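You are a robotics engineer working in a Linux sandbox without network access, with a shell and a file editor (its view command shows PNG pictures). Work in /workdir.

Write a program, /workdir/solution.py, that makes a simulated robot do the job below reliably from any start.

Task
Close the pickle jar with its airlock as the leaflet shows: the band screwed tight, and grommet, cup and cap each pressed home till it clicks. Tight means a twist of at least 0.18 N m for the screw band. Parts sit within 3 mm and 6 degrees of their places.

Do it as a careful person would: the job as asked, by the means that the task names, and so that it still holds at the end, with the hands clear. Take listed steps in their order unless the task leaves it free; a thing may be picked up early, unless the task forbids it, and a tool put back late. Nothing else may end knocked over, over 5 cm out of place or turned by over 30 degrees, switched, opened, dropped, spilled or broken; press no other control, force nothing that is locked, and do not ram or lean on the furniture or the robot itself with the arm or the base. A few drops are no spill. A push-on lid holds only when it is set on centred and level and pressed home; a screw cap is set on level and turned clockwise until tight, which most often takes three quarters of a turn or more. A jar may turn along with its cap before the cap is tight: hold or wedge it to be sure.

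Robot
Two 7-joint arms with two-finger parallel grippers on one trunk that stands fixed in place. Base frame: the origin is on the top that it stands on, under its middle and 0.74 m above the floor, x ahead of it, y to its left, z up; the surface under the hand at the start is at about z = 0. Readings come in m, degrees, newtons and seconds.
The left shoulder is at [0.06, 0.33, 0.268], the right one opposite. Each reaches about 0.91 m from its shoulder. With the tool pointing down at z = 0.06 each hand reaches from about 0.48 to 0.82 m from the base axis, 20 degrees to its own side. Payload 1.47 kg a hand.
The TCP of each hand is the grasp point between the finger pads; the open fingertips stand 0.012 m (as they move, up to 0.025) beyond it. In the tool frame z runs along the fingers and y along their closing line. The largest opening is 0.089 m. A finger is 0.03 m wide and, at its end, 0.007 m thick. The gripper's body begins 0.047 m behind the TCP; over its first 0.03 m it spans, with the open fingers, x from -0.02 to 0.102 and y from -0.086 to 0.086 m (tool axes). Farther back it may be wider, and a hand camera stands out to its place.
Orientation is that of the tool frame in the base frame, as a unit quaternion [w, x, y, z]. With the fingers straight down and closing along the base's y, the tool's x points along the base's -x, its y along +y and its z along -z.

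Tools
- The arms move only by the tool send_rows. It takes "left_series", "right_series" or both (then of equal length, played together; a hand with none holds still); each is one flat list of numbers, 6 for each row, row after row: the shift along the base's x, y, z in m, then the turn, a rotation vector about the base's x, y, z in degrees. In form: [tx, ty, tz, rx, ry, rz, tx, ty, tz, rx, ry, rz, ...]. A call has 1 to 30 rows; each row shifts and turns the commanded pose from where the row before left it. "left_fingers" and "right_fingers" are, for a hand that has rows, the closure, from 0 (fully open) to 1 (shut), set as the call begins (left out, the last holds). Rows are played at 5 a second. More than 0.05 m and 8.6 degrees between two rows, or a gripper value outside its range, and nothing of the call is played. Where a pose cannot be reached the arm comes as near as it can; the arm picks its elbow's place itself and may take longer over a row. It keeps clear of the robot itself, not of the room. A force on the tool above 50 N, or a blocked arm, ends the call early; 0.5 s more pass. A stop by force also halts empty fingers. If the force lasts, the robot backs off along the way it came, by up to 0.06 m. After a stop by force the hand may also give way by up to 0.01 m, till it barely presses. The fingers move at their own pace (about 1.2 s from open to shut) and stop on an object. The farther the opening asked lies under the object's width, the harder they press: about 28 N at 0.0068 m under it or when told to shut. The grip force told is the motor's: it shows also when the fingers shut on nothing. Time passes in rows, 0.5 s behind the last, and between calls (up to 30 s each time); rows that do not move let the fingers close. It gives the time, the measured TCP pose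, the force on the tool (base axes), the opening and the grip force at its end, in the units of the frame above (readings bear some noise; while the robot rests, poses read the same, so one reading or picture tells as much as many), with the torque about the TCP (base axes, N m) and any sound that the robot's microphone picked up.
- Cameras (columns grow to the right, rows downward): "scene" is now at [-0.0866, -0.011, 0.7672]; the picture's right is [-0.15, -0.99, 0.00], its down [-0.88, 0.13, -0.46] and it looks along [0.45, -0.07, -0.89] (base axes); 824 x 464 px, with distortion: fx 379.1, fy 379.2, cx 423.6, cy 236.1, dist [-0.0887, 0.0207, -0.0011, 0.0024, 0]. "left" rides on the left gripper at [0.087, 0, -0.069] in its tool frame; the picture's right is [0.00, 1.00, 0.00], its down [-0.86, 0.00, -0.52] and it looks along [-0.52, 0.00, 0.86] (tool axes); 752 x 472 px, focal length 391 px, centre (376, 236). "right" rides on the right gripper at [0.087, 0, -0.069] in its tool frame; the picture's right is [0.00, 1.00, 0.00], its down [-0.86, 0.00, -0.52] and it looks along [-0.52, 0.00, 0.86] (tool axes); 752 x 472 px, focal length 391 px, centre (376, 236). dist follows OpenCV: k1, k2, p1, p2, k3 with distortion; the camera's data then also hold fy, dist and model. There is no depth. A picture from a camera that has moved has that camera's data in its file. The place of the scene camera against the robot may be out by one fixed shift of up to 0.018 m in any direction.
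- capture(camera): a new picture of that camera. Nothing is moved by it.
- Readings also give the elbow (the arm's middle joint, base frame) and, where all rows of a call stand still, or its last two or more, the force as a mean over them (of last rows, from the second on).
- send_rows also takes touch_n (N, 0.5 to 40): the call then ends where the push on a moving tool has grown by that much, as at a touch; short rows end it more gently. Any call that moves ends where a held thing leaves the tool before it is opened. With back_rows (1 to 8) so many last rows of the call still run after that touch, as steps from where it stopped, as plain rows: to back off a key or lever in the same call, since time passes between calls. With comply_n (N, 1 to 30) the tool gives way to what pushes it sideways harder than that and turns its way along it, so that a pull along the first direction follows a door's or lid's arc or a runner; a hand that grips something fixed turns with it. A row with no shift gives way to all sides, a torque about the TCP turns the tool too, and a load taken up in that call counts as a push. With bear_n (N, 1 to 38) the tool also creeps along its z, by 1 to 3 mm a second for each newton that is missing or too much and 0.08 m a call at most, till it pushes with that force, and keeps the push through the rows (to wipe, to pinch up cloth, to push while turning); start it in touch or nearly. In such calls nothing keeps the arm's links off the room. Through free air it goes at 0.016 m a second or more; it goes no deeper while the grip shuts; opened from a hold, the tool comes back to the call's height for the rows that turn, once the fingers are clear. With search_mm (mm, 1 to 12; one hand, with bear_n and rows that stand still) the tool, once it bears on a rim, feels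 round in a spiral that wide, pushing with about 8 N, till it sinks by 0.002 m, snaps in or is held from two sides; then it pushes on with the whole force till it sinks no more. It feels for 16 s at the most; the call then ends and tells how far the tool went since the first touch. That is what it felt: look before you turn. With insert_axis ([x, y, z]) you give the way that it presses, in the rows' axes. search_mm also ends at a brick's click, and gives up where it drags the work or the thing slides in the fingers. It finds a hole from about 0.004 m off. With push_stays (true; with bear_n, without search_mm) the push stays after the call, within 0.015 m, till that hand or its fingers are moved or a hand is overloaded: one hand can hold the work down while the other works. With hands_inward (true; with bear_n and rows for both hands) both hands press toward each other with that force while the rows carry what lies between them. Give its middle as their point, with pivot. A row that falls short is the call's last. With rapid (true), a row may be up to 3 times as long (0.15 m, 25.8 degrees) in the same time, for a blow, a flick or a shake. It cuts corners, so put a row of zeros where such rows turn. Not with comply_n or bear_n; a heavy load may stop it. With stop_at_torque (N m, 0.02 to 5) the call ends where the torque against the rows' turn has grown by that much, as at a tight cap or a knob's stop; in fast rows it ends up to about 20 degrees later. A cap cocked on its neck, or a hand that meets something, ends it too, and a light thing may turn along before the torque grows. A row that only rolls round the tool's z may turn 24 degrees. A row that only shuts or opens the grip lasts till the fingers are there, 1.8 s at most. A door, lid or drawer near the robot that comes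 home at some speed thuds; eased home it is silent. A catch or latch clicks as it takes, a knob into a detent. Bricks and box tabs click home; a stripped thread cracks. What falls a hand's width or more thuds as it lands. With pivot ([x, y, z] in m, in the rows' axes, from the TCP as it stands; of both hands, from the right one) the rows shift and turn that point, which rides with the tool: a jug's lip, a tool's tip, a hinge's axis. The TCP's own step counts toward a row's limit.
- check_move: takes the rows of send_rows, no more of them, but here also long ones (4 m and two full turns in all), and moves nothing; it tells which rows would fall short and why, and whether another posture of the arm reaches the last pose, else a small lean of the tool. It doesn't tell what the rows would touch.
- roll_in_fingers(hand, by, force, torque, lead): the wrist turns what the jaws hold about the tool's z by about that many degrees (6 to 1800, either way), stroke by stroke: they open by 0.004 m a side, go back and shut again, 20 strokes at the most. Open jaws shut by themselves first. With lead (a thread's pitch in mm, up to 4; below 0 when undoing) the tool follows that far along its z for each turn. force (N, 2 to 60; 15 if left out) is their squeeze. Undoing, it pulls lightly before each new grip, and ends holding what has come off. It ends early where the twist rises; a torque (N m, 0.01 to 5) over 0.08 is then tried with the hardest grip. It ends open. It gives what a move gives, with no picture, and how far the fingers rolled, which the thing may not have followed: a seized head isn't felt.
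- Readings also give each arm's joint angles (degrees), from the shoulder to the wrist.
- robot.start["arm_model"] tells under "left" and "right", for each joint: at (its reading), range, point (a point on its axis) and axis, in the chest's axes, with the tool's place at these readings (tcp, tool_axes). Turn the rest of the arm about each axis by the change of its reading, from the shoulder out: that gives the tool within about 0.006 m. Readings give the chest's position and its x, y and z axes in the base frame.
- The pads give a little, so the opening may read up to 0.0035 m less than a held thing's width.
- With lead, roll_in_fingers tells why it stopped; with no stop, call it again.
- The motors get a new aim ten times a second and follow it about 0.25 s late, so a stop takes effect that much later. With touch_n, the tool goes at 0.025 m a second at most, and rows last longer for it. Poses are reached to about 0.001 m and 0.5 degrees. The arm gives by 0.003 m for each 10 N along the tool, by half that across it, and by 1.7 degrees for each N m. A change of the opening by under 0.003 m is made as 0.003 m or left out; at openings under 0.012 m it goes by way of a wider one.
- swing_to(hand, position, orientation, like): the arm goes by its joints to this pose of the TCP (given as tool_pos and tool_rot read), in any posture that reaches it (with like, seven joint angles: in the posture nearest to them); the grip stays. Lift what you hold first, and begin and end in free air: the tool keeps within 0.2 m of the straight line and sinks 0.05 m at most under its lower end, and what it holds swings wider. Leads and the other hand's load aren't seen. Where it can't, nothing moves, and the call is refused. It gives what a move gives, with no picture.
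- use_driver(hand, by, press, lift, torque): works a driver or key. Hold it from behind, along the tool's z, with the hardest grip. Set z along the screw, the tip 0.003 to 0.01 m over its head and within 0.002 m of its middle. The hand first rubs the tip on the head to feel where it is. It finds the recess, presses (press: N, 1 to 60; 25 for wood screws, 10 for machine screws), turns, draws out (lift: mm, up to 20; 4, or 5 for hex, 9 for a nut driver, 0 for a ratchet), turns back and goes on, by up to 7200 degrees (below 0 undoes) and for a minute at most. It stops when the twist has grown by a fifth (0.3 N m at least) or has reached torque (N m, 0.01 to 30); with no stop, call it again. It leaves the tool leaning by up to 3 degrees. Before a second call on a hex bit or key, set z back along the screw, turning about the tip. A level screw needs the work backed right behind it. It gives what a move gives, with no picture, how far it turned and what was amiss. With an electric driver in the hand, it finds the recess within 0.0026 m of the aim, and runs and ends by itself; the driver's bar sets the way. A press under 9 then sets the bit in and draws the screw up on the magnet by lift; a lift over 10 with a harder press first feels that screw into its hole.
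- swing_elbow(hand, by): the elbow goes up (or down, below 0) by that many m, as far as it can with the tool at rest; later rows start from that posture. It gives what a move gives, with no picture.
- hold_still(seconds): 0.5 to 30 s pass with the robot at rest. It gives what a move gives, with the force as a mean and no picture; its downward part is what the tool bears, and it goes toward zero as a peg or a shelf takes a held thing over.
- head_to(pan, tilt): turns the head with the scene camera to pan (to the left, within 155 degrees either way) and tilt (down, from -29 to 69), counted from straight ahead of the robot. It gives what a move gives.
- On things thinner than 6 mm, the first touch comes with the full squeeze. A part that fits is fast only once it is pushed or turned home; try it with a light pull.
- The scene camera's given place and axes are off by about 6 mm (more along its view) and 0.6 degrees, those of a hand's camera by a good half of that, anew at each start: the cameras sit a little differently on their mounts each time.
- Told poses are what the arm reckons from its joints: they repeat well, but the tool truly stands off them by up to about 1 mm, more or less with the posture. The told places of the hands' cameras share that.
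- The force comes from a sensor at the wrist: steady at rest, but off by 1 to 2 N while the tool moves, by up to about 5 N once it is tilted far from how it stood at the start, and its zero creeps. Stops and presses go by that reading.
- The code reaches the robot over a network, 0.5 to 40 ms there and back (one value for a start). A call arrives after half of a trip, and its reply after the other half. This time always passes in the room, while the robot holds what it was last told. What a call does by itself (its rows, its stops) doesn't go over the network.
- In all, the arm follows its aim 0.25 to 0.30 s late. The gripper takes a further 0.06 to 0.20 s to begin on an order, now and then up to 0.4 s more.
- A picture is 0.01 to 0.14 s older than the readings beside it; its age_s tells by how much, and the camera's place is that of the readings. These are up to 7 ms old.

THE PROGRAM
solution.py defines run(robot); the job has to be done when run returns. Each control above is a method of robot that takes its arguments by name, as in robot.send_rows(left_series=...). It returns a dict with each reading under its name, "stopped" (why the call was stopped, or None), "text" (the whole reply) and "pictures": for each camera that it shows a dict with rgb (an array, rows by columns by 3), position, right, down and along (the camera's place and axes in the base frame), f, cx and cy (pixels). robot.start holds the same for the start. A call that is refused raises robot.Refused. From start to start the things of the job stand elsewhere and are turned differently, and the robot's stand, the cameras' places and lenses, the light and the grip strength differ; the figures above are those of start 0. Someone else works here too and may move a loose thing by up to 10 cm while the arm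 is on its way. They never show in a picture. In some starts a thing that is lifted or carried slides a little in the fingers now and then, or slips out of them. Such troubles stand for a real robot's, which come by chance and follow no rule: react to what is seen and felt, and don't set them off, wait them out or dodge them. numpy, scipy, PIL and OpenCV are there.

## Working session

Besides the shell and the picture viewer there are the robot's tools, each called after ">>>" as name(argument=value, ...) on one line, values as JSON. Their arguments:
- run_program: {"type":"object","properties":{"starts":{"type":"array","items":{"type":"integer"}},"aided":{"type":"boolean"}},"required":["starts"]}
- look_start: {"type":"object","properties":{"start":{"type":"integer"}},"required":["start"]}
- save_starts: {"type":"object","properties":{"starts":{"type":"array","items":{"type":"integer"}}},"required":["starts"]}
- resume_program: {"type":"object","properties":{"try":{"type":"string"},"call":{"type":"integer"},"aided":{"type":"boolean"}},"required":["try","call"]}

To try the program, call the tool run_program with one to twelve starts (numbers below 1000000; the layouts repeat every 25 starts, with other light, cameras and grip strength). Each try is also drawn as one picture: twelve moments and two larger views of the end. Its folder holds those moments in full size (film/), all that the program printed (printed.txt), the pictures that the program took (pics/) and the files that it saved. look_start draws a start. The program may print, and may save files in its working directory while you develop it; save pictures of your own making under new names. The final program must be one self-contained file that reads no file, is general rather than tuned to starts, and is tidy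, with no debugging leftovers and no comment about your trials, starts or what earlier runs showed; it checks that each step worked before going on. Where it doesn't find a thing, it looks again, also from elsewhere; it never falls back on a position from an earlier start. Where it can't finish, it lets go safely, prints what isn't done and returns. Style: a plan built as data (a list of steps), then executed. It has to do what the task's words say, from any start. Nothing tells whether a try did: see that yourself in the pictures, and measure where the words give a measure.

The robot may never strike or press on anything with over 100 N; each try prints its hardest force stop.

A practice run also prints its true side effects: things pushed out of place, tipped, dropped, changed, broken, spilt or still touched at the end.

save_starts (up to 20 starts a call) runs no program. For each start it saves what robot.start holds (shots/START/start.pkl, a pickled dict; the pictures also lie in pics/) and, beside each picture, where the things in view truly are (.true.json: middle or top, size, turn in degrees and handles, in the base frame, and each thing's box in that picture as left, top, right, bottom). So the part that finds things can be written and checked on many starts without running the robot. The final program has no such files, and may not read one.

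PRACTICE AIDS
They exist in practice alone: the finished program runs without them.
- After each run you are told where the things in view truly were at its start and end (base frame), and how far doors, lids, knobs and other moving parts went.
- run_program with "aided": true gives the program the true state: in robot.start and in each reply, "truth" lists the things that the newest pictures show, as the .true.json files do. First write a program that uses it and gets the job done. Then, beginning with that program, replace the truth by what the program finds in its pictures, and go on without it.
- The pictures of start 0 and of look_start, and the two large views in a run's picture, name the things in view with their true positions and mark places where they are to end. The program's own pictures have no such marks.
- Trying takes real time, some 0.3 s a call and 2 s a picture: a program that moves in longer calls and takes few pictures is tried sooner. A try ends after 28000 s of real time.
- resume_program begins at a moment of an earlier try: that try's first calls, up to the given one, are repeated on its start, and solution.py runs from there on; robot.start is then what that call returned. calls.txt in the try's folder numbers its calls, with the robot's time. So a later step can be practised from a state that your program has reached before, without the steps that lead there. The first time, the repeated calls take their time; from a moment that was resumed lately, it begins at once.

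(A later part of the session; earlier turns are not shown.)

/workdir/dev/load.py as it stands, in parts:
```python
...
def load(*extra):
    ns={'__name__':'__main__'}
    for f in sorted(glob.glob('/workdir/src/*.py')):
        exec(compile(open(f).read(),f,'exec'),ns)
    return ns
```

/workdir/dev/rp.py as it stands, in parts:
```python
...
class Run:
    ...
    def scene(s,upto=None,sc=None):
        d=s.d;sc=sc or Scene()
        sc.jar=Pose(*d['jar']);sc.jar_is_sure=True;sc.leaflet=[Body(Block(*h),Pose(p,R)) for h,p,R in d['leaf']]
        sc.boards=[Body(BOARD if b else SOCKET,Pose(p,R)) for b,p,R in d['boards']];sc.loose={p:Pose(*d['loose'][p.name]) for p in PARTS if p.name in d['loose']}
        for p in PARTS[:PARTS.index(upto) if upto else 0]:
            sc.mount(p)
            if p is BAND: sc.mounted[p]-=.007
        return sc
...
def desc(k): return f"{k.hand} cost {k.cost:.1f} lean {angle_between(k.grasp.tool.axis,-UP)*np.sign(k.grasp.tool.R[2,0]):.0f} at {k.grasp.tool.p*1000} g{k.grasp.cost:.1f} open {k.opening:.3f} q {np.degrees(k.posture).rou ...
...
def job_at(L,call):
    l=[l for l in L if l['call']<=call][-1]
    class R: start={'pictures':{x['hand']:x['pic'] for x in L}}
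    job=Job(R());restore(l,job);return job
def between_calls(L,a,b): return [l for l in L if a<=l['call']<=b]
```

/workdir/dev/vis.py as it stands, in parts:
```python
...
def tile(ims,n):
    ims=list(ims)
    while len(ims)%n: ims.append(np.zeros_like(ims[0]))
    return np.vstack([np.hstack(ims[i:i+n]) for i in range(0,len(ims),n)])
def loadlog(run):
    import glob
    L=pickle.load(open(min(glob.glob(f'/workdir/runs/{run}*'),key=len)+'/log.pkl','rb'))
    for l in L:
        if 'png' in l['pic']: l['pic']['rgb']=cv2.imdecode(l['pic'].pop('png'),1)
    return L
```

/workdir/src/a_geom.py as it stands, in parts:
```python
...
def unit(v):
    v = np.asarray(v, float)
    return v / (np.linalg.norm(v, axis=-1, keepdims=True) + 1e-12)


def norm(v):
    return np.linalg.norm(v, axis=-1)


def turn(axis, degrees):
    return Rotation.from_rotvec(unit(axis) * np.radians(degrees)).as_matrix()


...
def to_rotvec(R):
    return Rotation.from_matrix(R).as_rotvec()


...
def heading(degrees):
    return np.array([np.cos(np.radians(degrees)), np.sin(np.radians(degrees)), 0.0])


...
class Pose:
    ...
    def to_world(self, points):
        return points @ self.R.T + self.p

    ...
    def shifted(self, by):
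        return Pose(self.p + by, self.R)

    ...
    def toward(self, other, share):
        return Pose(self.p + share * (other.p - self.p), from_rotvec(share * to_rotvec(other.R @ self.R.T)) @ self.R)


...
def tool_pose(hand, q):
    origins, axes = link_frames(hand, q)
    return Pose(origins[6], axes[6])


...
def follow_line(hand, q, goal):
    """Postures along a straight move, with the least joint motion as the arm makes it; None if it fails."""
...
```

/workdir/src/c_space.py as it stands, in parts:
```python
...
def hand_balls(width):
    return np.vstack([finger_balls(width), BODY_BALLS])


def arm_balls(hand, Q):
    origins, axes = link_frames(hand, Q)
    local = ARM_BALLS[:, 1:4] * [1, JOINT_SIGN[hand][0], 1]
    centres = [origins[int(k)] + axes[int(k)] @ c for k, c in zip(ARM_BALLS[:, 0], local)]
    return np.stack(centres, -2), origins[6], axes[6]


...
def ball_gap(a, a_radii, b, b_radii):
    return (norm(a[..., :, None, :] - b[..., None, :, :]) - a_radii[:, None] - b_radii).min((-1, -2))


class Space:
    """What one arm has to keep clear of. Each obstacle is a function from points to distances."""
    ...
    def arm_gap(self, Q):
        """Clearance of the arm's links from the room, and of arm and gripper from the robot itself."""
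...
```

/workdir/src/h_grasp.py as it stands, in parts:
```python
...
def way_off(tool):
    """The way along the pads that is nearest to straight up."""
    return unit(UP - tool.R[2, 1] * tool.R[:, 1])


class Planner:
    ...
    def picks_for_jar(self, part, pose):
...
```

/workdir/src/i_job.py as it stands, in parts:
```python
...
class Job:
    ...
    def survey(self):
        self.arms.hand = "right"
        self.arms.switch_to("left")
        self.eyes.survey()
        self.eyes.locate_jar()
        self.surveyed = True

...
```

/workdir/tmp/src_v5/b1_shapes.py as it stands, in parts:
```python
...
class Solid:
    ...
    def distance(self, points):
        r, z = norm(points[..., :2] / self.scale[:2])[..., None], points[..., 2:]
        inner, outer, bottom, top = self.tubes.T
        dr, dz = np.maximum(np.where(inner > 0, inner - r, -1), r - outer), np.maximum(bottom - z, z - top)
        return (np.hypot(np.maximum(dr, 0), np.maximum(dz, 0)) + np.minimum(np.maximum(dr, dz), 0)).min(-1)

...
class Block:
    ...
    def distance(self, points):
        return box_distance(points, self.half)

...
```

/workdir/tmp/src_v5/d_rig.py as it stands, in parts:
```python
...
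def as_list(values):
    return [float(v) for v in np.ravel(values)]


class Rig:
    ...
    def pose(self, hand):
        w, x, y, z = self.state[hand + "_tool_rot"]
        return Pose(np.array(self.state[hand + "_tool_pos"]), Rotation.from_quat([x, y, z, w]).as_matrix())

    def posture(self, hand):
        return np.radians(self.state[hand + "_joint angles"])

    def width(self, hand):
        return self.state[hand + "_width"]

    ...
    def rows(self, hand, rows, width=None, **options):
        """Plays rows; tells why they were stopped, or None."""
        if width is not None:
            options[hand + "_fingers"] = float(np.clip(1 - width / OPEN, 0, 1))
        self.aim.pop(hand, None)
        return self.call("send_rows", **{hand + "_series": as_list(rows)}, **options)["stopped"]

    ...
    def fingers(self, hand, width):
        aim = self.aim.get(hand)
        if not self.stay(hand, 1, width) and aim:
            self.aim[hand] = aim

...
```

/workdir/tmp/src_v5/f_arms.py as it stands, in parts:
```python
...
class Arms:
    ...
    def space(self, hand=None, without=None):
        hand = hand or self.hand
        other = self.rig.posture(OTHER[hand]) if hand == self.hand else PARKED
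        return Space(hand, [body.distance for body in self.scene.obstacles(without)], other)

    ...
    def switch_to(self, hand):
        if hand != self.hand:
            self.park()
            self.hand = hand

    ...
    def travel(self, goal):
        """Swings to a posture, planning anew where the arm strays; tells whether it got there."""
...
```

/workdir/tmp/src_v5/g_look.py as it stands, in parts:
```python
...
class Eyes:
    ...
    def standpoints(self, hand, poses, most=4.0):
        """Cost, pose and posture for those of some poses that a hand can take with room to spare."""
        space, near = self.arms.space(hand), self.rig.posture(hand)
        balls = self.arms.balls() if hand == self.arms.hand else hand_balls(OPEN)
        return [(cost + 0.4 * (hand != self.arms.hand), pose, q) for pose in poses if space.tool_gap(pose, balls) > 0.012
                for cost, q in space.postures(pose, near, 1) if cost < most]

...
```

```bash
cd /workdir/runs; grep -h "near the robot\|fell short\|refused" 03[5-8]*/log.txt | sed 's/^\[[0-9|]*\]//' | cut -c1-170 | sed 's/[-0-9. ]\{6,\}/ # /g' | sort | uniq -c | sort -rn | head -30
```

```text
     87     refused swing_to it found no way there; nothing moved
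     15  Setback while trying to set the bell on: the right hand fell short: None
      3  While backing off: the right hand fell short: None
      3  Setback while trying to set the bell on: the left hand fell short: None
      2  Setback while trying to set the seal on: the right hand fell short: None
      2  Setback while trying to set the cap on: the right hand fell short: stopped in row 1 (right hand): the force on the tool passed its limit at 71 N (the readings are from a
      1  While backing off: the left hand fell short: None
      1  Setback while trying to set the seal on: the right arm was stopped on its way: stopped (right hand): the arm was blocked (arm near the robot's body); the commanded pose 
      1  Setback while trying to set the cap on: the right hand fell short: stopped in row 2 (right hand): the force on the tool passed its limit at 62 N (the readings are from a
      1  Setback while trying to set the cap on: the right hand fell short: stopped in row 2 (right hand): the force on the tool passed its limit at 57 N (the readings are from a
      1  Setback while trying to set the cap on: the right hand fell short: stopped in row 2 (right hand): the force on the tool passed its limit at 54 N (the readings are from a
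      1  Setback while trying to set the cap on: the right hand fell short: stopped in row 2 (right hand): the force on the tool passed its limit at 53 N (the readings are from a
      1  Setback while trying to set the cap on: the right hand fell short: stopped in row 2 (right hand): the force on the tool passed its limit at 52 N (the readings are from a
      1  Setback while trying to set the cap on: the right hand fell short: stopped in row 1 (right hand): the force on the tool passed its limit at 58 N (the readings are from a
      1  Setback while trying to set the cap on: the right hand fell short: stopped in row 1 (right hand): the force on the tool passed its limit at 57 N (the readings are from a
      1      swing_to None stopped (right hand): the arm was blocked (arm near the robot's body); the commanded pose is now the measured one
```

```bash
cd /workdir; grep -l check_move runs/*/solution.py | head -3; grep -h -A3 "check_move" runs/00*/printed.txt | head -20; sed -n 690,696p runs/038_start1018/calls.txt | cut -c1-300; cat dev/load.py; cat dev/solution_dev.py
```

```text
runs/004_start0/solution.py
runs/008_start0/solution.py
runs/009_start0/solution.py
690 1373.0 s capture
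691 1403.5 s send_rows
692 1404.7 s swing_to
693 1407.8 s send_rows
694 1408.6 s send_rows
695 1410.2 s send_rows
696 1411.0 s send_rows
import glob
def load(*extra):
    ns={'__name__':'__main__'}
    for f in sorted(glob.glob('/workdir/src/*.py')):
        exec(compile(open(f).read(),f,'exec'),ns)
    return ns
import sys
sys.path.insert(0,'/workdir/dev')
from load import load
import hooks
run=hooks.install(load())
```

```bash
cd /workdir; grep -n -B2 -A4 check_move runs/009_start0/solution.py | head -40; head -30 runs/009_start0/printed.txt | cut -c1-400
```

```text
25-                    if qm is not None: sw(qm)
26-                    if not sw(q): print('cannot',flip,yaw,z,np.degrees(q).round());continue
27:                t=robot.check_move(right_series=[0,.01,0,0,0,0]*28)['text']
28-                lim=None
29-                for r in np.arange(.32,.07,-.03):
30-                    q=planar(*pose(r,z,yaw),flip)
31-                    if q is None or not sw(q): break
none False -90 0.06
False -90 0.2 swing to r 0.20000000000000012 [-98. -60.   7. 165.   6.  75. 174.] refused [-97. -70.   6. 168.   5.  82. 174.] short: row 19, 20, 21, 22, 23, 24, 25, 26, 27, 28 (row 19: the arm would meet the robot's body; short by 0.01 m and 0.0 degrees; no clear posture reaches the last pose from here)
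False 0 0.06 swing to r 0.20000000000000012 [-76. -43. -24. 181. -25.  42. 106.] refused None short: row 20, 21, 22, 23, 24, 25, 26, 27, 28 (row 20: joint 4 at its end (1 is at the shoulder); short by 0.006 m and 0.0 degrees; no clear posture reaches the last pose from he
False 0 0.2 swing to r 0.17000000000000015 [-90. -69.  -0. 168.  -0.  82.  90.] refused [-90. -80.   0. 170.   0.  90.  90.] short: row 21, 22, 23, 24, 25, 26, 27, 28 (row 21: the arm would meet the robot's body; short by 0.008 m and 0.0 degrees; no clear posture reaches the last pose from here)
False 90 0.06 swing to r 0.20000000000000012 [-104.  -43.   24.  181.   24.   41.  -15.] refused None short: row 20, 21, 22, 23, 24, 25, 26, 27, 28 (row 20: joint 4 at its end (1 is at the shoulder); short by 0.006 m and 0.0 degrees; no clear posture reaches the last pose from he
False 90 0.2 swing to r 0.17000000000000015 [-89. -70.  -1. 168.  -1.  82.   1.] refused [-91. -80.   0. 170.   0.  90.  -1.] short: row 24, 25, 26, 27, 28 (row 24: the arm would meet the robot's body; short by 0.005 m and 0.0 degrees; no clear posture reaches the last pose from here; it does with the t
False 180 0.06 swing to r 0.20000000000000012 [-104.  -43.   24.  181.   24.   42. -104.] refused None short: row 20, 21, 22, 23, 24, 25, 26, 27, 28 (row 20: joint 4 at its end (1 is at the shoulder); short by 0.006 m and 0.0 degrees; no clear posture reaches the last pose from he
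False 180 0.2 swing to r 0.17000000000000015 [-87. -70.  -2. 168.  -2.  82. -87.] refused [-90. -80.  -0. 170.  -0.  90. -90.] short: row 21, 22, 23, 24, 25, 26, 27, 28 (row 21: the arm would meet the robot's body; short by 0.008 m and 0.0 degrees; no clear posture reaches the last pose from here)
False -135 0.06 swing to r 0.20000000000000012 [-104.  -42.   24.  181.   24.   41. -150.] refused None short: row 20, 21, 22, 23, 24, 25, 26, 27, 28 (row 20: joint 4 at its end (1 is at the shoulder); short by 0.006 m and 0.0 degrees; no clear posture reaches the last pose from he
False -135 0.2 swing to r 0.17000000000000015 [ -88.  -70.   -1.  168.   -1.   82. -133.] refused [ -90.  -80.   -0.  170.   -0.   90. -135.] short: row 24, 25, 26, 27, 28 (row 24: the arm would meet the robot's body; short by 0.008 m and 0.0 degrees; no clear posture reaches the last pose from here)
True -90 0.06 swing to r 0.26000000000000006 [ -72.    7.  -20.  141. -175.  -32.   -6.] refused None short: row 19, 20, 21, 22, 23, 24, 25, 26, 27, 28 (row 19: the arm would meet the robot's body; short by 0.005 m and 0.0 degrees; no clear posture reaches the last pose from here
True -90 0.2 swing to r None [ -70.   10.  -22.  110. -176.  -60.   -5.] refused None short: row 18, 19, 20, 21, 22, 23, 24, 25, 26, 27, 28 (row 18: the arm would meet the robot's body; short by 0.006 m and 0.0 degrees; no clear posture reaches the last pose from 
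True 0 0.06 swing to r 0.26000000000000006 [-111.    7.   23.  141.  175.  -33.  -84.] refused None short: row 18, 19, 20, 21, 22, 23, 24, 25, 26, 27, 28 (row 18: the arm would meet the robot's body; short by 0.009 m and 0.0 degrees; no clear posture reaches the last pose from 
True 0 0.2 swing to r None [-109.   10.   22.  110.  176.  -60.  -86.] refused None short: row 14, 15, 16, 17, 18, 19, 20, 21, 22, 23, 24, 25, 26, 27, 28 (row 14: the arm would meet the robot's body; short by 0.008 m and 0.0 degrees; no clear posture reaches the
True 90 0.06 swing to r 0.26000000000000006 [-111.    7.   23.  141.  174.  -33. -174.] refused None short: row 18, 19, 20, 21, 22, 23, 24, 25, 26, 27, 28 (row 18: the arm would meet the robot's body; short by 0.009 m and 0.0 degrees; no clear posture reaches the last pose from 
True 90 0.2 swing to r None [-110.   10.   23.  110.  175.  -61. -175.] refused None short: row 17, 18, 19, 20, 21, 22, 23, 24, 25, 26, 27, 28 (row 17: the arm would meet the robot's body; short by 0.009 m and 0.0 degrees; no clear posture reaches the last pose f
True 180 0.06 swing to r 0.26000000000000006 [ -67.    7.  -26.  141. -174.  -33.   83.] refused None short: row 22, 23, 24, 25, 26, 27, 28 (row 22: the arm would meet the robot's body; short by 0.01 m and 0.0 degrees; no clear posture reaches the last pose from here)
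True 180 0.2 swing to r None [ -65.   10.  -28.  110. -174.  -60.   84.] refused None short: row 20, 21, 22, 23, 24, 25, 26, 27, 28 (row 20: the arm would meet the robot's body; short by 0.006 m and 0.0 degrees; no clear posture reaches the last pose from here)
True -135 0.06 swing to r 0.26000000000000006 [ -67.    7.  -25.  141. -174.  -33.   38.] refused None short: row 25, 26, 27, 28 (row 25: the arm would meet the robot's body; short by 0.01 m and 0.0 degrees; no clear posture reaches the last pose from here)
True -135 0.2 swing to r None [ -66.   10.  -27.  110. -174.  -60.   40.] refused None short: row 24, 25, 26, 27, 28 (row 24: the arm would meet the robot's body; short by 0.009 m and 0.0 degrees; no clear posture reaches the last pose from here)
```

```bash
cd /workdir; cat > dev/solution_cal.py <<'EOF'
import sys,pickle
sys.path.insert(0,'/workdir/dev')
import numpy as np,load
G=load.load();globals().update({k:v for k,v in G.items() if not k.startswith('__') and k!='run'})
def run(robot):
    job=Job(robot);arms,rig=job.arms,job.rig
    rng=np.random.default_rng(int(robot.start['pictures']['left']['rgb'].sum()))
    job.survey();out=[]
    for hand in ('right','left'):
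        arms.switch_to(hand);s=1 if hand=='left' else -1
        for rep in range(12):
            for _ in range(200):
                R=turn(UP,rng.uniform(0,360))@turn(EY,rng.uniform(-35,35))@TOOL_DOWN
                a=rng.uniform(-80,50)*s;p=SHOULDER[hand]*[1,1,0]+rng.uniform(.25,.4)*heading(a)+rng.uniform(.2,.3)*UP
                sp=job.eyes.standpoints(hand,[Pose(p,R)])
                if sp and arms.travel(sp[0][2]): break
            w=rng.choice([0.0,.04,.088]);rig.fingers(hand,w)
            q=arms.posture();here=arms.pose();n=0
            for _ in range(600):
                kind=rng.random()<.7
                c=SHOULDER[hand]*[1,1,0] if kind else np.zeros(3)
                p=c+rng.uniform(.0,.12)*unit((here.p-c)*[1,1,0]+rng.normal(0,.1,3)*[1,1,0])+rng.uniform(.01,.25)*UP
                R=turn(heading(rng.uniform(0,360)),rng.uniform(0,70))@turn(UP,rng.uniform(-90,90))@here.R
                if R[2,2]>-.2: continue
                goal=Pose(p,R);Q=[q]
                for k in range(1,31):
                    path=follow_line(hand,Q[-1],here.toward(goal,k/30))
                    if path is None: break
                    Q.append(path[-1])
                Q=np.array(Q)
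                if arms.space().arm_gap(Q).min()>-0.0 and Space(hand,[],PARKED).arm_gap(Q).min()>0: continue
                if Space(hand,[],PARKED).arm_gap(Q).min()>0: continue
                row=np.r_[goal.p-here.p,np.degrees(to_rotvec(goal.R@here.R.T))]/30
                t=robot.check_move(**{hand+'_series':as_list(np.tile(row,(len(Q)-1,1)))})['text']
                out.append((hand,rig.width(hand),Q,t));n+=1
                if n==25: break
    pickle.dump(out,open('cal.pkl','wb'));print(len(out))
EOF
cp dev/solution_cal.py solution.py
```

```text
(no output)
```

>>> run_program(starts=[0,1], aided=true)

```text
start 0: the program ran to its end; ended at 206 s after 696 calls; force stops 0; side effects: none; picture: runs/039_start0/film.png
truly, at the start (base frame, m): pickle jar middle [0.244, -0.091, 0.07], turned -93.0 degrees; pickle guard middle [0.195, 0.051, 0.021], turned -165.0 degrees; rubber seal middle [0.224, 0.114, 0.014], turned -84.0 degrees; airlock lid middle [0.216, 0.193, 0.019], turned -84.0 degrees; screw band middle [0.208, 0.275, 0.019], turned -84.0 degrees; rubber grommet middle [0.175, -0.224, 0.019], turned -173.0 degrees; airlock cup middle [0.263, -0.328, 0.019], turned -28.0 degrees; vented cap middle [0.264, -0.434, 0.007], turned 2.0 degrees; airlock leaflet middle [0.494, -0.074, 0.133], turned -104.0 degrees; lid board middle [0.22, 0.153, 0.005], turned -84.0 degrees; airlock board middle [0.182, -0.355, 0.012], turned -90.0 degrees
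truly, at the end (base frame, m): pickle jar middle [0.244, -0.091, 0.07], turned -93.0 degrees; pickle guard middle [0.195, 0.051, 0.021], turned -165.0 degrees; rubber seal middle [0.224, 0.114, 0.014], turned -84.0 degrees; airlock lid middle [0.216, 0.193, 0.019], turned -84.0 degrees; floating bell middle [0.182, -0.39, 0.026], turned -90.0 degrees; screw band middle [0.208, 0.275, 0.019], turned -84.0 degrees; rubber grommet middle [0.175, -0.224, 0.019], turned -173.0 degrees; airlock cup middle [0.263, -0.328, 0.019], turned -28.0 degrees; vented cap middle [0.264, -0.434, 0.007], turned 2.0 degrees; lid board middle [0.22, 0.153, 0.005], turned -84.0 degrees; airlock leaflet middle [0.494, -0.074, 0.133], turned -104.0 degrees
600

start 1: the program ran to its end; ended at 240 s after 699 calls; force stops 0; side effects: none; picture: runs/039_start1/film.png
truly, at the start (base frame, m): pickle jar middle [0.169, 0.104, 0.07], turned 92.0 degrees; pickle guard middle [0.2, 0.262, 0.021], turned 148.0 degrees; rubber seal middle [0.212, 0.354, 0.014], turned -93.0 degrees; airlock lid middle [0.216, 0.434, 0.019], turned -93.0 degrees; floating bell middle [0.182, -0.19, 0.026], turned -90.0 degrees; screw band middle [0.22, 0.516, 0.019], turned -93.0 degrees; rubber grommet middle [0.212, -0.037, 0.019], turned 170.0 degrees; airlock cup middle [0.291, -0.064, 0.019], turned 170.0 degrees; vented cap middle [0.195, -0.32, 0.015], turned 122.0 degrees; airlock leaflet middle [0.515, 0.138, 0.133], turned -78.0 degrees; airlock board middle [0.182, -0.155, 0.012], turned -90.0 degrees; lid board middle [0.214, 0.394, 0.005], turned -93.0 degrees
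truly, at the end (base frame, m): pickle jar middle [0.169, 0.104, 0.07], turned 92.0 degrees; pickle guard middle [0.2, 0.262, 0.021], turned 148.0 degrees; rubber seal middle [0.212, 0.354, 0.014], turned -93.0 degrees; airlock lid middle [0.216, 0.434, 0.019], turned -93.0 degrees; floating bell middle [0.182, -0.19, 0.026], turned -90.0 degrees; screw band middle [0.22, 0.516, 0.019], turned -93.0 degrees; rubber grommet middle [0.212, -0.037, 0.019], turned 170.0 degrees; airlock cup middle [0.291, -0.064, 0.019], turned 170.0 degrees; vented cap middle [0.195, -0.32, 0.015], turned 122.0 degrees; lid board middle [0.214, 0.394, 0.005], turned -93.0 degrees; airlock leaflet middle [0.515, 0.138, 0.133], turned -78.0 degrees
truly, parts that move: vacuum jar lid turns from 0 (shut) to 100 (open) degrees: 0 at the start, 0 to 0 on the way, 0 at the end
600
```

```bash
cd /workdir/dev; cat > t22.py <<'EOF'
from rp import *
import re,collections
D=sum([pickle.load(open(f'/workdir/runs/039_start{s}/cal.pkl','rb')) for s in (0,1)],[])
C=collections.Counter();rows=[]
for hand,w,Q,t in D:
    m=re.search(r'\(row (\d+): ([^;]*);.*?short by ([\d.]+) m',t)
    C[m.group(2)[:50] if m else t[:40]]+=1
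    rows.append((hand,w,Q,int(m.group(1)) if m else None,m and m.group(2),m and float(m.group(3))))
print(C)
pickle.dump(rows,open('/workdir/tmp/cal_rows.pkl','wb'))
for hand,w,Q,k,why,sh in rows[:400:10]:
    sp=Space(hand,[],PARKED);g=sp.arm_gap(Q)*1000
    print(hand,'%.3f'%w,len(Q),k,why and why[:30],sh,'gap at k',k and g[min(k,len(g)-1)].round(),'min',g.min().round())
EOF
OMP_NUM_THREADS=1 python3 t22.py
```

```text
Counter({"the arm would meet the robot's body": 838, 'every row is in reach': 361, 'the arm would meet the other arm': 1})
right 0.089 28 None None None gap at k None min -35.0
right 0.089 18 None None None gap at k None min -6.0
right 0.089 31 27 the arm would meet the robot's 0.009 gap at k -85.0 min -104.0
right 0.000 31 None None None gap at k None min -9.0
right 0.000 31 None None None gap at k None min -12.0
right 0.088 31 23 the arm would meet the robot's 0.01 gap at k -121.0 min -163.0
right 0.088 31 27 the arm would meet the robot's 0.011 gap at k -33.0 min -55.0
right 0.088 31 16 the arm would meet the robot's 0.009 gap at k -8.0 min -79.0
right 0.000 31 29 the arm would meet the robot's 0.008 gap at k -35.0 min -42.0
right 0.000 27 22 the arm would meet the robot's 0.009 gap at k -60.0 min -81.0
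right 0.040 31 30 the arm would meet the robot's 0.01 gap at k -13.0 min -13.0
right 0.040 29 24 the arm would meet the robot's 0.003 gap at k -32.0 min -77.0
right 0.040 18 None None None gap at k None min -23.0
right 0.040 31 None None None gap at k None min -57.0
right 0.040 15 None None None gap at k None min -36.0
right 0.040 31 None None None gap at k None min -74.0
right 0.040 31 None None None gap at k None min -9.0
right 0.040 16 13 the arm would meet the robot's 0.004 gap at k -26.0 min -40.0
right 0.040 31 18 the arm would meet the robot's 0.012 gap at k -42.0 min -102.0
right 0.040 31 13 the arm would meet the robot's 0.014 gap at k -34.0 min -162.0
right 0.040 31 18 the arm would meet the robot's 0.007 gap at k -104.0 min -161.0
right 0.040 31 28 the arm would meet the robot's 0.006 gap at k -30.0 min -42.0
right 0.040 12 None None None gap at k None min -16.0
right 0.000 31 None None None gap at k None min -22.0
right 0.000 19 None None None gap at k None min -23.0
right 0.088 31 29 the arm would meet the robot's 0.012 gap at k -9.0 min -19.0
right 0.088 31 None None None gap at k None min -22.0
right 0.088 31 22 the arm would meet the robot's 0.006 gap at k -15.0 min -84.0
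right 0.040 31 27 the arm would meet the robot's 0.007 gap at k -23.0 min -42.0
right 0.040 15 13 the arm would meet the robot's 0.021 gap at k -36.0 min -57.0
left 0.000 31 23 the arm would meet the robot's 0.008 gap at k -54.0 min -100.0
left 0.000 31 None None None gap at k None min -97.0
left 0.000 31 26 the arm would meet the robot's 0.008 gap at k -23.0 min -52.0
left 0.040 31 20 the arm would meet the robot's 0.009 gap at k -28.0 min -83.0
left 0.040 31 26 the arm would meet the robot's 0.009 gap at k -31.0 min -54.0
left 0.000 22 16 the arm would meet the robot's 0.004 gap at k -63.0 min -88.0
left 0.000 27 16 the arm would meet the robot's 0.007 gap at k -91.0 min -118.0
left 0.000 31 30 the arm would meet the robot's 0.018 gap at k -127.0 min -127.0
left 0.040 29 19 the arm would meet the robot's 0.01 gap at k -29.0 min -86.0
left 0.040 21 18 the arm would meet the robot's 0.009 gap at k -19.0 min -30.0
```

```bash
cd /workdir/dev; cat > t23.py <<'EOF'
from rp import *
rows=pickle.load(open('/workdir/tmp/cal_rows.pkl','rb'))
def terms(hand,q,w):
    centres,p,R=arm_balls(hand,q);link,radii=ARM_BALLS[:,0],ARM_BALLS[:,4]
    L=lambda a,b:(centres[(link>=a)&(link<=b)],radii[(link>=a)&(link<=b)])
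    H=(ROUGH_HAND[:,:3]@R.T+p,ROUGH_HAND[:,3]);sp=Space(hand,[],PARKED);F=(sp.foreign[:,:3],sp.foreign[:,3])
    return np.array([ball_gap(*L(4,5),*L(0,1)),ball_gap(*H,*L(0,0)),ball_gap(*H,*L(1,1)),ball_gap(*H,*L(3,4)),ball_gap(*L(1,5),*F),ball_gap(*H,*F)])*1000
G=[]
for hand,w,Q,k,why,sh in rows:
    if k and k<len(Q):
        g=Space(hand,[],PARKED).arm_gap(Q[:k+1]).min()*1000;G.append(g)
        if g>-3:
            t=tool_pose(hand,Q[k]);print(hand,'%.3f'%w,k,sh,'gap %.0f'%g,terms(hand,Q[k],w).round(),np.degrees(Q[k]).round(),t.p*1000)
print(np.percentile(G,[5,25,50,75,90,95,99]))
EOF
OMP_NUM_THREADS=1 python3 t23.py; cd ..; python3 - <<'EOF'
import sys;sys.path.insert(0,'/workdir/dev')
from rp import *
L=loadlog('038_start1018')
for l in between_calls(L,688,712): print(l['call'],l['tag'],l['hand'],l['read']['right_joint angles'],l['read']['right_tool_pos'])
EOF
```

```text
right 0.089 24 0.009 gap -2 [ 43.  28.  76.  96.  72. 217.] [ 13. -51. -12. 179.  -3.  76.   1.] [ 150.1 -301.8   87.8]
right 0.040 23 0.005 gap 3 [136.  33.  95.  96.  79. 205.] [  40.    4.  -17.  152.    4.   85. -155.] [ 155.3 -278.7   88. ]
left 0.088 17 0.01 gap -1 [ 67.  29.  72.  96.  60. 286.] [-19. -47.  -0. 172. -11.  82. -20.] [146.3 407.2 124.3]
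left 0.088 23 0.01 gap 2 [ 97.  32. 132.  96. 122. 304.] [-23.  -9.   2. 164. -13.  72.  15.] [136.2 411.6  66. ]
left 0.088 27 0.007 gap -0 [ 56.  30. 106.  96.  73. 151.] [ 75. -27.  -9. 173. -22.  67. 171.] [158.1 255.8  66.5]
left 0.088 26 0.01 gap -3 [130.  27.  96.  96.  83. 183.] [ 46.   2. -35. 155.  16.  88. 149.] [135.2 252.4 103.2]
left 0.088 27 0.006 gap 8 [135.  38. 146.  96.  79. 255.] [ 24.  11. -20. 152.   5.  72. -82.] [181.8 316.8  39.7]
left 0.000 28 0.01 gap 6 [ 72.  36. 118.  96.  77. 301.] [-15. -33. -28. 172. -15.  73.  14.] [132.1 397.   76.4]
right 0.040 28 0.004 gap -3 [ 89.  27.  99.  96.  97. 307.] [-45. -23. -19. 169.  -3.  68. -51.] [ 124.5 -422.3   69.3]
right 0.040 27 0.004 gap -1 [156. 177. 201.  96.  83.   9.] [ 55.  15.   4. 141.  42.  71.  49.] [ 73.  -37.4  55.4]
right 0.000 28 0.004 gap -2 [117.  28.  37.  96.  78. 177.] [  31.  -10.   12.  155.   -7.   93. -162.] [ 148.7 -292.4  134.2]
left 0.040 23 0.005 gap -2 [134.  28.  98.  96. 101. 272.] [  59.  -35.  -62.  153.  -19.  105. -148.] [154.1 364.1 162.8]
left 0.040 28 0.005 gap 3 [ 87.  33. 103.  96.  94. 241.] [  53.  -32.  -65.  166.  -25.   72. -132.] [174.3 333.9  59.5]
left 0.088 29 0.005 gap -1 [ 89.  29.  76.  96.  79. 241.] [ 26. -41. -15. 168. -16.  82. -38.] [181.6 339.5 122.9]
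left 0.000 24 0.003 gap -0 [129.  30.  44.  96.  72. 306.] [-48. -30. -19. 154.   3. 105. -22.] [123.6 401.3 203.2]
left 0.088 28 0.007 gap -0 [ 82.  30.  86.  96.  76. 212.] [ 11. -23.   8. 168.   1.  67. -67.] [180.8 299.9  71.1]
left 0.040 25 0.006 gap 5 [ 77.  35. 122.  96.  86. 291.] [-13. -26. -21. 172. -10.  66. -21.] [154.1 388.3  61.1]
[-101.6  -46.2  -32.3  -23.   -14.3  -10.4   -0.7]
688 /mount:bell/locate:bell right [14.7, -46.0, 0.0, 165.8, -3.8, 72.7, -13.8] [0.2398, -0.2975, 0.1492]
690 /mount:bell/locate:bell right [-17.5, -44.6, -0.9, 165.2, 2.3, 71.9, 11.1] [0.2402, -0.3785, 0.1487]
698 /mount:bell/locate:bell right [14.4, -45.8, 0.3, 165.7, -3.7, 72.7, -13.8] [0.2401, -0.2977, 0.1492]
700 /mount:bell/locate:bell right [-29.5, -51.9, -5.3, 168.7, 2.1, 74.5, 27.1] [0.2109, -0.4071, 0.1486]
702 /mount:bell/locate:bell right [-15.8, -44.8, -1.8, 165.2, 1.3, 72.0, 12.2] [0.2406, -0.3774, 0.1493]
708 /mount:bell/locate:bell right [14.6, -45.4, 0.2, 165.5, -3.6, 72.6, -13.7] [0.241, -0.2968, 0.1491]
710 /mount:bell/locate:bell right [-29.4, -51.3, -5.4, 168.4, 1.9, 74.5, 27.0] [0.2107, -0.408, 0.1489]
712 /mount:bell/locate:bell right [-15.7, -44.5, -1.8, 165.0, 1.3, 72.0, 12.5] [0.2411, -0.3776, 0.1492]
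```

```bash
cd /workdir/dev; cat > t24.py <<'EOF'
from rp import *
rows=pickle.load(open('/workdir/tmp/cal_rows.pkl','rb'))
out=[]
for hand,w,Q,k,why,sh in rows:
    if k and k<len(Q):
        a,b=tool_pose(hand,Q[k-1]),tool_pose(hand,Q[k]);step=norm(a.p-b.p)
        t=a.toward(b,np.clip(1-sh/step,0,1))
        B=np.vstack([hand_balls(w),WRIST_BALL]);P=t.to_world(B[:,:3]);d=norm((P-SHOULDER[hand])[:,:2])-B[:,3]
        if norm(t.p[:2])<norm((t.p-SHOULDER[hand])[:2]): continue
        i=d.argmin();out.append((d[i]*1000,P[i,2]*1000,*(B[i]*1000),w*1000,np.degrees(Q[k][3]),np.degrees(Q[k][1])))
out=np.array(out);out=out[np.argsort(-out[:,0])]
print(len(out));print(out[:70].round())
print(np.percentile(out[:,0],[5,25,50,75,90,95]))
EOF
OMP_NUM_THREADS=1 python3 t24.py
```

```text
687
[[ 136.  225.  -15.  -26.   23.    1.   40.  137.  -87.]
 [ 115.  213.    0.  -61.  -54.   10.   40.  157.  -34.]
 [ 102.   98.  -15.   -6.   23.    1.    0.  141.   17.]
 [ 102.  265.   94.    0.  -80.   25.   40.  159.  -58.]
 [  85.   79.  -15.   50.   11.    1.   88.  152.   11.]
 [  85.   81.  -15.   -6.   23.    1.    0.  172.  -26.]
 [  84.  245.   15.   21.   23.    1.   40.  148.  -40.]
 [  84.  300.   94.    0.  -80.   25.    0.  151.  -69.]
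 [  84.  320.   94.    0.  -80.   25.   40.  161.  -46.]
 [  83.   63.  -15.   50.   11.    1.   88.  164.   -9.]
 [  82.   86.   15.   50.   11.    1.   88.  155.    2.]
 [  82.   58.  -15.   26.   23.    1.   40.  172.  -26.]
 [  82.   54.  -15.    6.   23.    1.    0.  176.  -29.]
 [  81.  179.   94.    0.  -80.   25.   40.  166.  -32.]
 [  81.   70.  -15.  -26.   23.    1.   40.  177.  -45.]
 [  81.   37.   15.   26.   23.    1.   40.  164.    9.]
 [  81.   97.    0.  -45.  -42.   10.    0.  171.  -10.]
 [  80.  286.   94.    0.  -80.   25.   40.  167.  -74.]
 [  80.   82.   15.  -26.   23.    1.   40.  169.  -22.]
 [  80.  200.   94.    0.  -80.   25.   88.  161.  -13.]
 [  80.  272.   94.    0.  -80.   25.   40.  178.  -84.]
 [  79.   71.  -15.    6.   23.    1.    0.  172.  -33.]
 [  79.   83.   15.   50.   11.    1.   88.  162.   37.]
 [  79.  103.  -15.    6.   23.    1.    0.  160.   -7.]
 [  79.  255.    0.  -61.  -54.   10.   40.  162.  -69.]
 [  78.  260.   94.    0.  -80.   25.    0.  175.  -86.]
 [  78.  262.    0.  -61.  -54.   10.   40.  170.  -78.]
 [  78.   86.  -15.   -6.   23.    1.    0.  172.  -33.]
 [  78.   86.   15.   26.   23.    1.   40.  177.  -48.]
 [  78.   93.   15.   26.   23.    1.   40.  165.  -18.]
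 [  78.   70.  -15.  -26.   23.    1.   40.  169.  -23.]
 [  78.   83.   15.   26.   23.    1.   40.  171.  -29.]
 [  78.   66.   15.  -50.   11.    1.   88.  173.  -27.]
 [  77.  272.    0.   80.  -69.   10.   88.  168.  -60.]
 [  77.  243.   94.    0.  -80.   25.   40.  171.  -71.]
 [  77.   94.  -15.  -45.   11.    1.   88.  153.   15.]
 [  77.  235.    6.   29.   11.    4.   40.  158.  -71.]
 [  77.  100.   15.  -26.   23.    1.   40.  152.    4.]
 [  77.  148.    0.   61.  -54.   10.   40.  174.  -30.]
 [  77.   94.  -15.   50.   11.    1.   88.  168.  -23.]
 [  77.  285.    0.   61.  -54.   10.   40.  156.  -46.]
 [  76.  266.   94.    0.  -80.   25.   40.  172.  -77.]
 [  76.  191.  -44.    0.  -95.   22.   40.  173.  -28.]
 [  76.  180.    0.   80.  -69.   10.   88.  171.   69.]
 [  76.  159.    0.  -61.  -54.   10.   40.  177.  -44.]
 [  76.  169.    0.   61.  -54.   10.   40.  177.  -57.]
 [  76.  164.  -15.  -50.   11.    1.   88.  154.   -5.]
 [  76.  258.    0.   61.  -54.   10.   40.  168.  -69.]
 [  75.  377.    0.    0. -172.   58.   88.  172.  -87.]
 [  75.  198.  -44.    0.  -95.   22.   89.  179.  -51.]
 [  75.  272.   14.   44.  -55.    9.    0.  164.  -71.]
 [  75.  163.   -6.   53.   -1.    4.   88.  167.  -44.]
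 [  75.   93.   15.  -26.   23.    1.   40.  160.   -7.]
 [  75.  271.   94.    0.  -80.   25.    0.  167.  -66.]
 [  75.  128.  -15.   50.   11.    1.   88.  172.  -47.]
 [  75.   15.  -15.  -50.   11.    1.   88.  180.  -20.]
 [  75.  156.   15.  -26.   23.    1.   40.  158.  -68.]
 [  75.  251.   14.   44.  -55.    9.    0.  170.  -79.]
 [  75.  275.    0.  -61.  -54.   10.   40.  169.  -64.]
 [  75.  133.    0.   61.  -54.   10.   40.  172.  -11.]
 [  75.  243.  -14.   44.  -55.    9.   40.  171.  -78.]
 [  75.  243.    0.  -61.  -54.   10.   40.  167.  -89.]
 [  74.  147.   15.  -26.   23.    1.   40.  161.  -60.]
 [  74.  165.  -15.   -6.   23.    1.    0.  167.  -57.]
 [  74.  122.    6.   29.   11.    4.   40.  172.  -43.]
 [  74.  117.   15.  -26.   23.    1.   40.  150.    7.]
 [  74.  101.   15.   -6.   23.    1.    0.  162.  -19.]
 [  74.  154.   15.  -26.   23.    1.   40.  161.  -32.]
 [  74.  165.  -15.  -50.   11.    1.   88.  156.   -9.]
 [  74.  265.    0.   80.  -69.   10.   88.  170.  -67.]]
[38.8 57.4 64.1 70.  73.8 77.3]
```

```bash
cd /workdir/dev; cat > t25.py <<'EOF'
from rp import *
import time
L=loadlog('038_start1018');job=job_at(L,690);pose=job.scene.loose[BELL]
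t=time.time();picks=job.planner.picks_for_jar(BELL,pose);print(time.time()-t)
for k in picks:
    print(desc(k),k.goal.p*1000,k.goal.axis*100)
    for g in (tool_pose(k.hand,k.posture),k.goal.shifted(HOVER*way_off(k.goal)),k.goal):
        path=follow_line(k.hand,k.posture,g);q=path[-1]
        B=np.vstack([hand_balls(k.opening),WRIST_BALL]);P=g.to_world(B[:,:3]);d=norm((P-SHOULDER[k.hand])[:,:2])-B[:,3];i=d.argmin()
        print(np.degrees(q).round(),d[i]*1000,B[i]*1000,P[i]*1000,job.arms.space(k.hand).arm_gap(q)*1000)
EOF
OMP_NUM_THREADS=1 python3 t25.py; grep -n "lean\|LOCATE bell" ../runs/03[56]_start*18/log.txt | grep -A1 "LOCATE bell" | cut -c1-220; ls -d ../runs/03[56]*
```

```text
29.991822957992554
106:[298|509] LOCATE bell [ 171.3 -337.5   10.3] err [1.3 0.5 0.3] tilt 90/90
108:[298|509]  picks 4 1s right cost 4.6 lean 60 at [21.   0.   2.5] w 0.021 open 0.039 q [  2. -44.  -1. 163.  -2.  91.  -3.]
114:[321|579] LOCATE bell [378.3 251.7  15. ] err [ 0.3 -0.3 -1. ] tilt 180/180
116:[321|579]  picks 257 7s right cost 13.2 lean -120 at [-18.1  -0.  -19.4] w 0.021 open 0.039 q [ 71.  27. -10. 128.  -2. -35.   6.]
122:[347|649] LOCATE bell [ 381.3 -341.    10.2] err [ 0.3 -0.   0.2] tilt 90/88
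123:[347|649]  picks 11 12s right cost 4.6 lean 75 at [20.2  0.  20.5] w 0.021 open 0.039 q [ -5.  -9.  -2. 136.   6.  67.  19.]
144:[402|781] LOCATE bell [376.8 254.6  15. ] err [-0.2 -0.4 -1. ] tilt 180/180
146:[402|781]  picks 260 6s right cost 13.2 lean -120 at [-18.1  -0.  -19.4] w 0.021 open 0.039 q [ 69.  27.  -7. 128.   0. -35.   4.]
152:[428|849] LOCATE bell [ 382.2 -340.8   10.2] err [0.2 0.2 0.2] tilt 90/88
153:[428|849]  picks 11 12s right cost 4.6 lean 75 at [20.2  0.  20.5] w 0.021 open 0.039 q [-10.  -9.   3. 136.   7.  67.  19.]
174:[483|979] LOCATE bell [375.3 253.8  15. ] err [ 0.3 -0.2 -1. ] tilt 180/180
176:[483|979]  picks 260 6s right cost 13.2 lean -120 at [-18.1  -0.  -19.4] w 0.021 open 0.039 q [ 69.  27.  -7. 128.   1. -35.   4.]
../runs/035_start10
../runs/035_start11
../runs/035_start12
../runs/035_start13
../runs/035_start14
../runs/035_start15
../runs/035_start16
../runs/035_start5
../runs/035_start6
../runs/035_start7
../runs/035_start8
../runs/035_start9
../runs/036_start11
../runs/036_start14
../runs/036_start16
../runs/036_start17
../runs/036_start18
../runs/036_start19
../runs/036_start2
../runs/036_start20
../runs/036_start21
../runs/036_start22
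../runs/036_start23
../runs/036_start24
```

```bash
cd /workdir/dev; sed -i 's/job_at(L,690)/job_at(L,700)/' t25.py; sed -i 's/picks_for_jar/picks_for_table/' t25.py; sed -i 's/for k in picks:/for k in picks[:4]:/' t25.py; OMP_NUM_THREADS=1 python3 t25.py
```

```text
4.030227422714233
left cost 7.9 lean -105 at [-22.6   0.    3.1] g0.2 open 0.039 q [ 47.  68.  60.  61. -40.  75.  99.] [ 167.5 -337.7   32.9] [-25.8  -2.3 -96.6]
[ 47.  68.  60.  61. -40.  75.  99.] 607.1806133078328 [  0.  -60.4 -53.9  10. ] [ 175.8 -276.2  140.3] 6.7603149788504435
[ 47.  68.  60.  61. -40.  75.  99.] 607.285352997215 [  0.  -60.4 -53.9  10. ] [ 176.  -276.3  140. ] 6.7603149788504435
[ 47.  72.  58.  62. -42.  70.  99.] 607.285352997215 [  0.  -60.4 -53.9  10. ] [ 176.  -276.3   85. ] 7.799568847273739
left cost 8.3 lean -105 at [-24.5  -0.    1.7] g0.7 open 0.027 q [70. 31.  7. 90. 18. 49. 68.] [ 168.3 -331.2   34. ] [-23.6 -27.2 -93.3]
[70. 31.  7. 90. 18. 49. 68.] 559.7695874853509 [   0.    0. -172.   58.] [ 207.8 -269.8  327.6] -0.5058009373348962
[70. 37.  8. 93. 20. 39. 65.] 560.0853752428776 [   0.    0. -172.   58.] [ 207.6 -270.2  247.6] 9.136312041346526
[70. 45.  8. 89. 20. 35. 64.] 574.1623370668682 [   0.    0. -172.   58.] [ 208.9 -284.4  194.5] 1.3603604179126902
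right cost 8.7 lean -105 at [-22.6   0.    3.1] g0.2 open 0.039 q [  96.  -64.  -70.  167.  131.  -72. -107.] [ 167.5 -337.7   32.9] [-25.8  -2.3 -96.6]
[  96.  -64.  -70.  167.  131.  -72. -107.] 68.31914586223498 [-44.   0. -95.  22.] [ 149.8 -339.3  190.9] 2.0421521726445984
[  96.  -64.  -70.  167.  131.  -72. -107.] 68.24316742445835 [-44.   0. -95.  22.] [ 149.8 -339.3  191.1] 2.0421521726445984
[ 102.  -59.  -85.  169.  118.  -63. -103.] 68.24316742445835 [-44.   0. -95.  22.] [ 149.8 -339.3  136.1] 2.7054098239075035
right cost 9.4 lean -120 at [-23.6   0.    8. ] g0.7 open 0.039 q [  2. -48.  -1. 164.  -3.  94.  -3.] [ 162.7 -338.1   34. ] [-49.9  -4.5 -86.6]
[  2. -48.  -1. 164.  -3.  94.  -3.] 75.30838861232957 [-15.  -20.4  23.    1. ] [ 135.6 -319.9  156.8] 4.909658641547729
[  2. -37.  -1. 173.  -3.  74.  -3.] 76.1029191810613 [-15.  -20.4  23.    1. ] [ 136.5 -320.    76.6] 5.076178962854158
[  1. -22.  -1. 176.  -4.  56.  -2.] 76.1029191810613 [-15.  -20.4  23.    1. ] [ 136.5 -320.    21.6] 2.7576056883414637
```

```bash
cd /workdir/dev; cat > t24.py <<'EOF'
from rp import *
rows=pickle.load(open('/workdir/tmp/cal_rows.pkl','rb'))
out=[]
for hand,w,Q,k,why,sh in rows:
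    if k and k<len(Q):
        a,b=tool_pose(hand,Q[k-1]),tool_pose(hand,Q[k]);step=norm(a.p-b.p)
        t=a.toward(b,np.clip(1-sh/step,0,1))
        B=np.vstack([hand_balls(w),WRIST_BALL]);P=t.to_world(B[:,:3]);d=np.min([f.distance(P) for f in FIXTURES[2:]],0)-B[:,3]
        if norm(t.p[:2])>norm((t.p-SHOULDER[hand])[:2]): continue
        i=d.argmin();out.append((d[i]*1000,*(P[i]*1000),*(B[i]*1000),w*1000,Space(hand,[],PARKED).arm_gap(Q[k-1])*1000))
out=np.array(out);out=out[np.argsort(-out[:,0])]
print(len(out));print(out[:40].round())
print(np.percentile(out[:,0],[5,25,50,75,90,95]))
EOF
OMP_NUM_THREADS=1 python3 t24.py; grep -B6 -A3 "near the robot" ../runs/038_start1007/log.txt | cut -c1-220
```

```text
152
[[  61.   79.   42.  311.    0.   80.  -69.   10.   88.  -12.]
 [  58.  108.  -80.  316.    0.    0. -172.   58.   40.  -41.]
 [   3.  -28.  -37.  230.   94.    0.  -80.   25.   40.  -65.]
 [   3.   19.   50.   51.   15.    6.   23.    1.    0.   -6.]
 [   2.   42.  -35.   50.  -15.  -45.   12.    1.   88.   -9.]
 [   2.   49.  -26.   52.   -6.   23.   20.    4.   40.   -7.]
 [   2.   54.  -10.   45.  -15.  -26.   23.    1.   40.    9.]
 [   2.   26.   49.   47.   15.   50.   11.    1.   88.   -2.]
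 [  -1.   39.  -64.  244.    0.    0. -172.   58.    0.  -53.]
 [  -2.   98.   29.  105.   94.    0.  -80.   25.   88.   -6.]
 [  -4.   72.   35.  102.    0.   24.  -29.   10.    0.  -29.]
 [  -4.  -33.  -20.  323.   94.    0.  -80.   25.    0.  -78.]
 [  -4.    1.   15.  146.   15.   50.   11.    1.   88.  -20.]
 [  -5.   78.    3.  122.  -14.  -44.  -55.    9.   40.   -8.]
 [  -5.   -8.   37.  156.   94.    0.  -80.   25.   88.  -46.]
 [  -5.    6.   15.  208.  -12.  -23.    8.    4.   40.  -28.]
 [  -5.  -20.   32.  277.   94.    0.  -80.   25.   40.  -45.]
 [  -5.   14.   30.   95.  -15.  -50.   11.    1.   88.  -16.]
 [  -6.    5.   12.  203.  -15.   21.   23.    1.   40.  -41.]
 [  -6.   24.   22.   91.  -15.  -45.   11.    1.   88.  -26.]
 [  -6.  -10.   36.  190.   94.    0.  -80.   25.   40.  -69.]
 [  -6.   36.   27.  114.   -6.  -29.   -8.    4.   40.  -23.]
 [  -6.   15.   -1.  137.  -12.  -48.   -4.    4.   89.  -23.]
 [  -7.   31.   35.   19.  -15.   -6.   23.    1.    0.  -14.]
 [  -7.   40.   21.  117.    6.   24.   20.    4.   40.  -39.]
 [  -7.   22.   25.  172.  -44.    0.  -95.   22.   40.  -51.]
 [  -8.   -4.   68.  314.    0.    0. -172.   58.   40. -114.]
 [  -8.   68.  -11.   39.   94.    0.  -80.   25.   40.  -13.]
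 [  -8.   25.  -22.   95.   12.   -4.   21.    4.    0.  -14.]
 [  -8.   87.   41.  124.    0.  -28.  -70.   26.   88.   -8.]
 [  -9.   39.  -55.  251.    0.    0. -172.   58.   88.  -71.]
 [  -9.   -1.   19.  253.    0.  -65.  -46.   10.   88. -100.]
 [ -10.   17.  -20.  107.   15.   -6.   23.    1.    0.  -23.]
 [ -11.    6.   10.  167.    6.   -9.   11.    4.    0.  -40.]
 [ -11.   21.   34.  312.    0.   28. -125.   34.   88. -109.]
 [ -11.   62.   19.  107.   15.  -21.   23.    1.   40.  -58.]
 [ -12.   39.   20.  112.   12.  -47.    9.    4.   88.  -62.]
 [ -12.   16.    8.  299.   50.    0. -113.   12.   40.  -67.]
 [ -12.   63.  -18.  105.   -6.  -23.  -10.    4.   40.  -32.]
 [ -12.   19.   17.  107.  -15.  -50.   11.    1.   88.  -25.]]
[-48.6 -26.3 -17.7 -12.2  -5.    0.3]
[186|373]  picks 3 1s right cost 6.8 lean 60 at [10.9  0.  25.6] w 0.048 open 0.066 q [  53.   47.   15.   76.   49.   79. -119.]
[190|388]  hover err [ 0.3  0.4 -0.2] tilt 0/0 sup 0.74 n 250
[192|395]  felt, left 0.8
[195|398] Setback while trying to set the seal on: the right hand fell short: None
[197|400] While backing off: the right hand fell short: None
[197|400] == mount seal cpu 74
[198|400]     swing_to None stopped (right hand): the arm was blocked (arm near the robot's body); the commanded pose is now the measured one
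[198|401] Setback while trying to set the seal on: the right arm was stopped on its way: stopped (right hand): the arm was blocked (arm near the robot's body); the commanded pose is now the measured one
[200|402] While backing off: the right hand fell short: None
[200|402] == mount seal cpu 75
[202|404]     swing_to None stopped (right hand): the held thing left the tool; the commanded pose is now the measured one
```

```bash
cd /workdir/dev; cat > t26.py <<'EOF'
from rp import *
from t23 import terms
L=loadlog('038_start1007')
for l in between_calls(L,186,204):
    h=l['hand'];q=np.radians(l['read'][h+'_joint angles']);g=tool_pose(h,q);w=l['read'][h+'_width']
    B=np.vstack([hand_balls(w),WRIST_BALL]);P=g.to_world(B[:,:3]);d=norm((P-SHOULDER[OTHER[h]])[:,:2])-B[:,3];i=d.argmin()
    print(l['call'],h,np.degrees(q).round(),g.p*1000,g.axis*100,d[i]*1000,B[i]*1000,P[i]*1000,terms(h,q,w),l['read'][OTHER[h]+'_joint angles'])
    c=arm_balls(h,q)[0];dm=FIXTURES[2].distance(c)-ARM_BALLS[:,4];print('  mast',dm.min()*1000,c[dm.argmin()]*1000)
EOF
OMP_NUM_THREADS=1 python3 t26.py | tail -6; sed -n 190,203p ../runs/038_start1007/calls.txt
```

```text
left 0.040 25 0.006 gap 5 [ 77.  35. 122.  96.  86. 291.] [-13. -26. -21. 172. -10.  66. -21.] [154.1 388.3  61.1]
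[-101.6  -46.2  -32.3  -23.   -14.3  -10.4   -0.7]
186 right [ 86.  14.  -6. 118.   6.  35. 166.] [148.2 219.8 143.8] [  0.3  22.4 -97.5] 102.74604135585282 [-44.   0. -95.  22.] [147.8 241.4 246.2] [195.6 372.3 390.   95.8  16.5  35.8] [-144.6, -14.0, -4.5, 112.0, -1.3, 82.0, 1.2]
  mast 27.898151080535456 [ 77.9  36.3 430. ]
190 right [  51.   55.   18.   75.   46.   74. -124.] [158.8 297.   83.9] [-83.7  21.9 -50.2] 83.79278087955174 [15.  33.8 18.6  1. ] [144.6 335.7  87.5] [242.8 499.  423.2  95.8  69.8  25.7] [-144.6, -14.0, -4.5, 112.0, -1.4, 82.0, 1.2]
  mast 135.30432545715936 [  51.2 -196.7  336.3]
190 388.2 s capture
191 389.0 s send_rows
192 394.8 s send_rows
193 396.9 s send_rows
194 397.7 s send_rows
195 398.5 s send_rows
196 399.3 s send_rows
197 400.0 s send_rows
198 401.0 s swing_to
199 401.8 s send_rows
200 402.5 s send_rows
201 403.9 s swing_to
202 404.7 s swing_to
203 406.3 s send_rows
```

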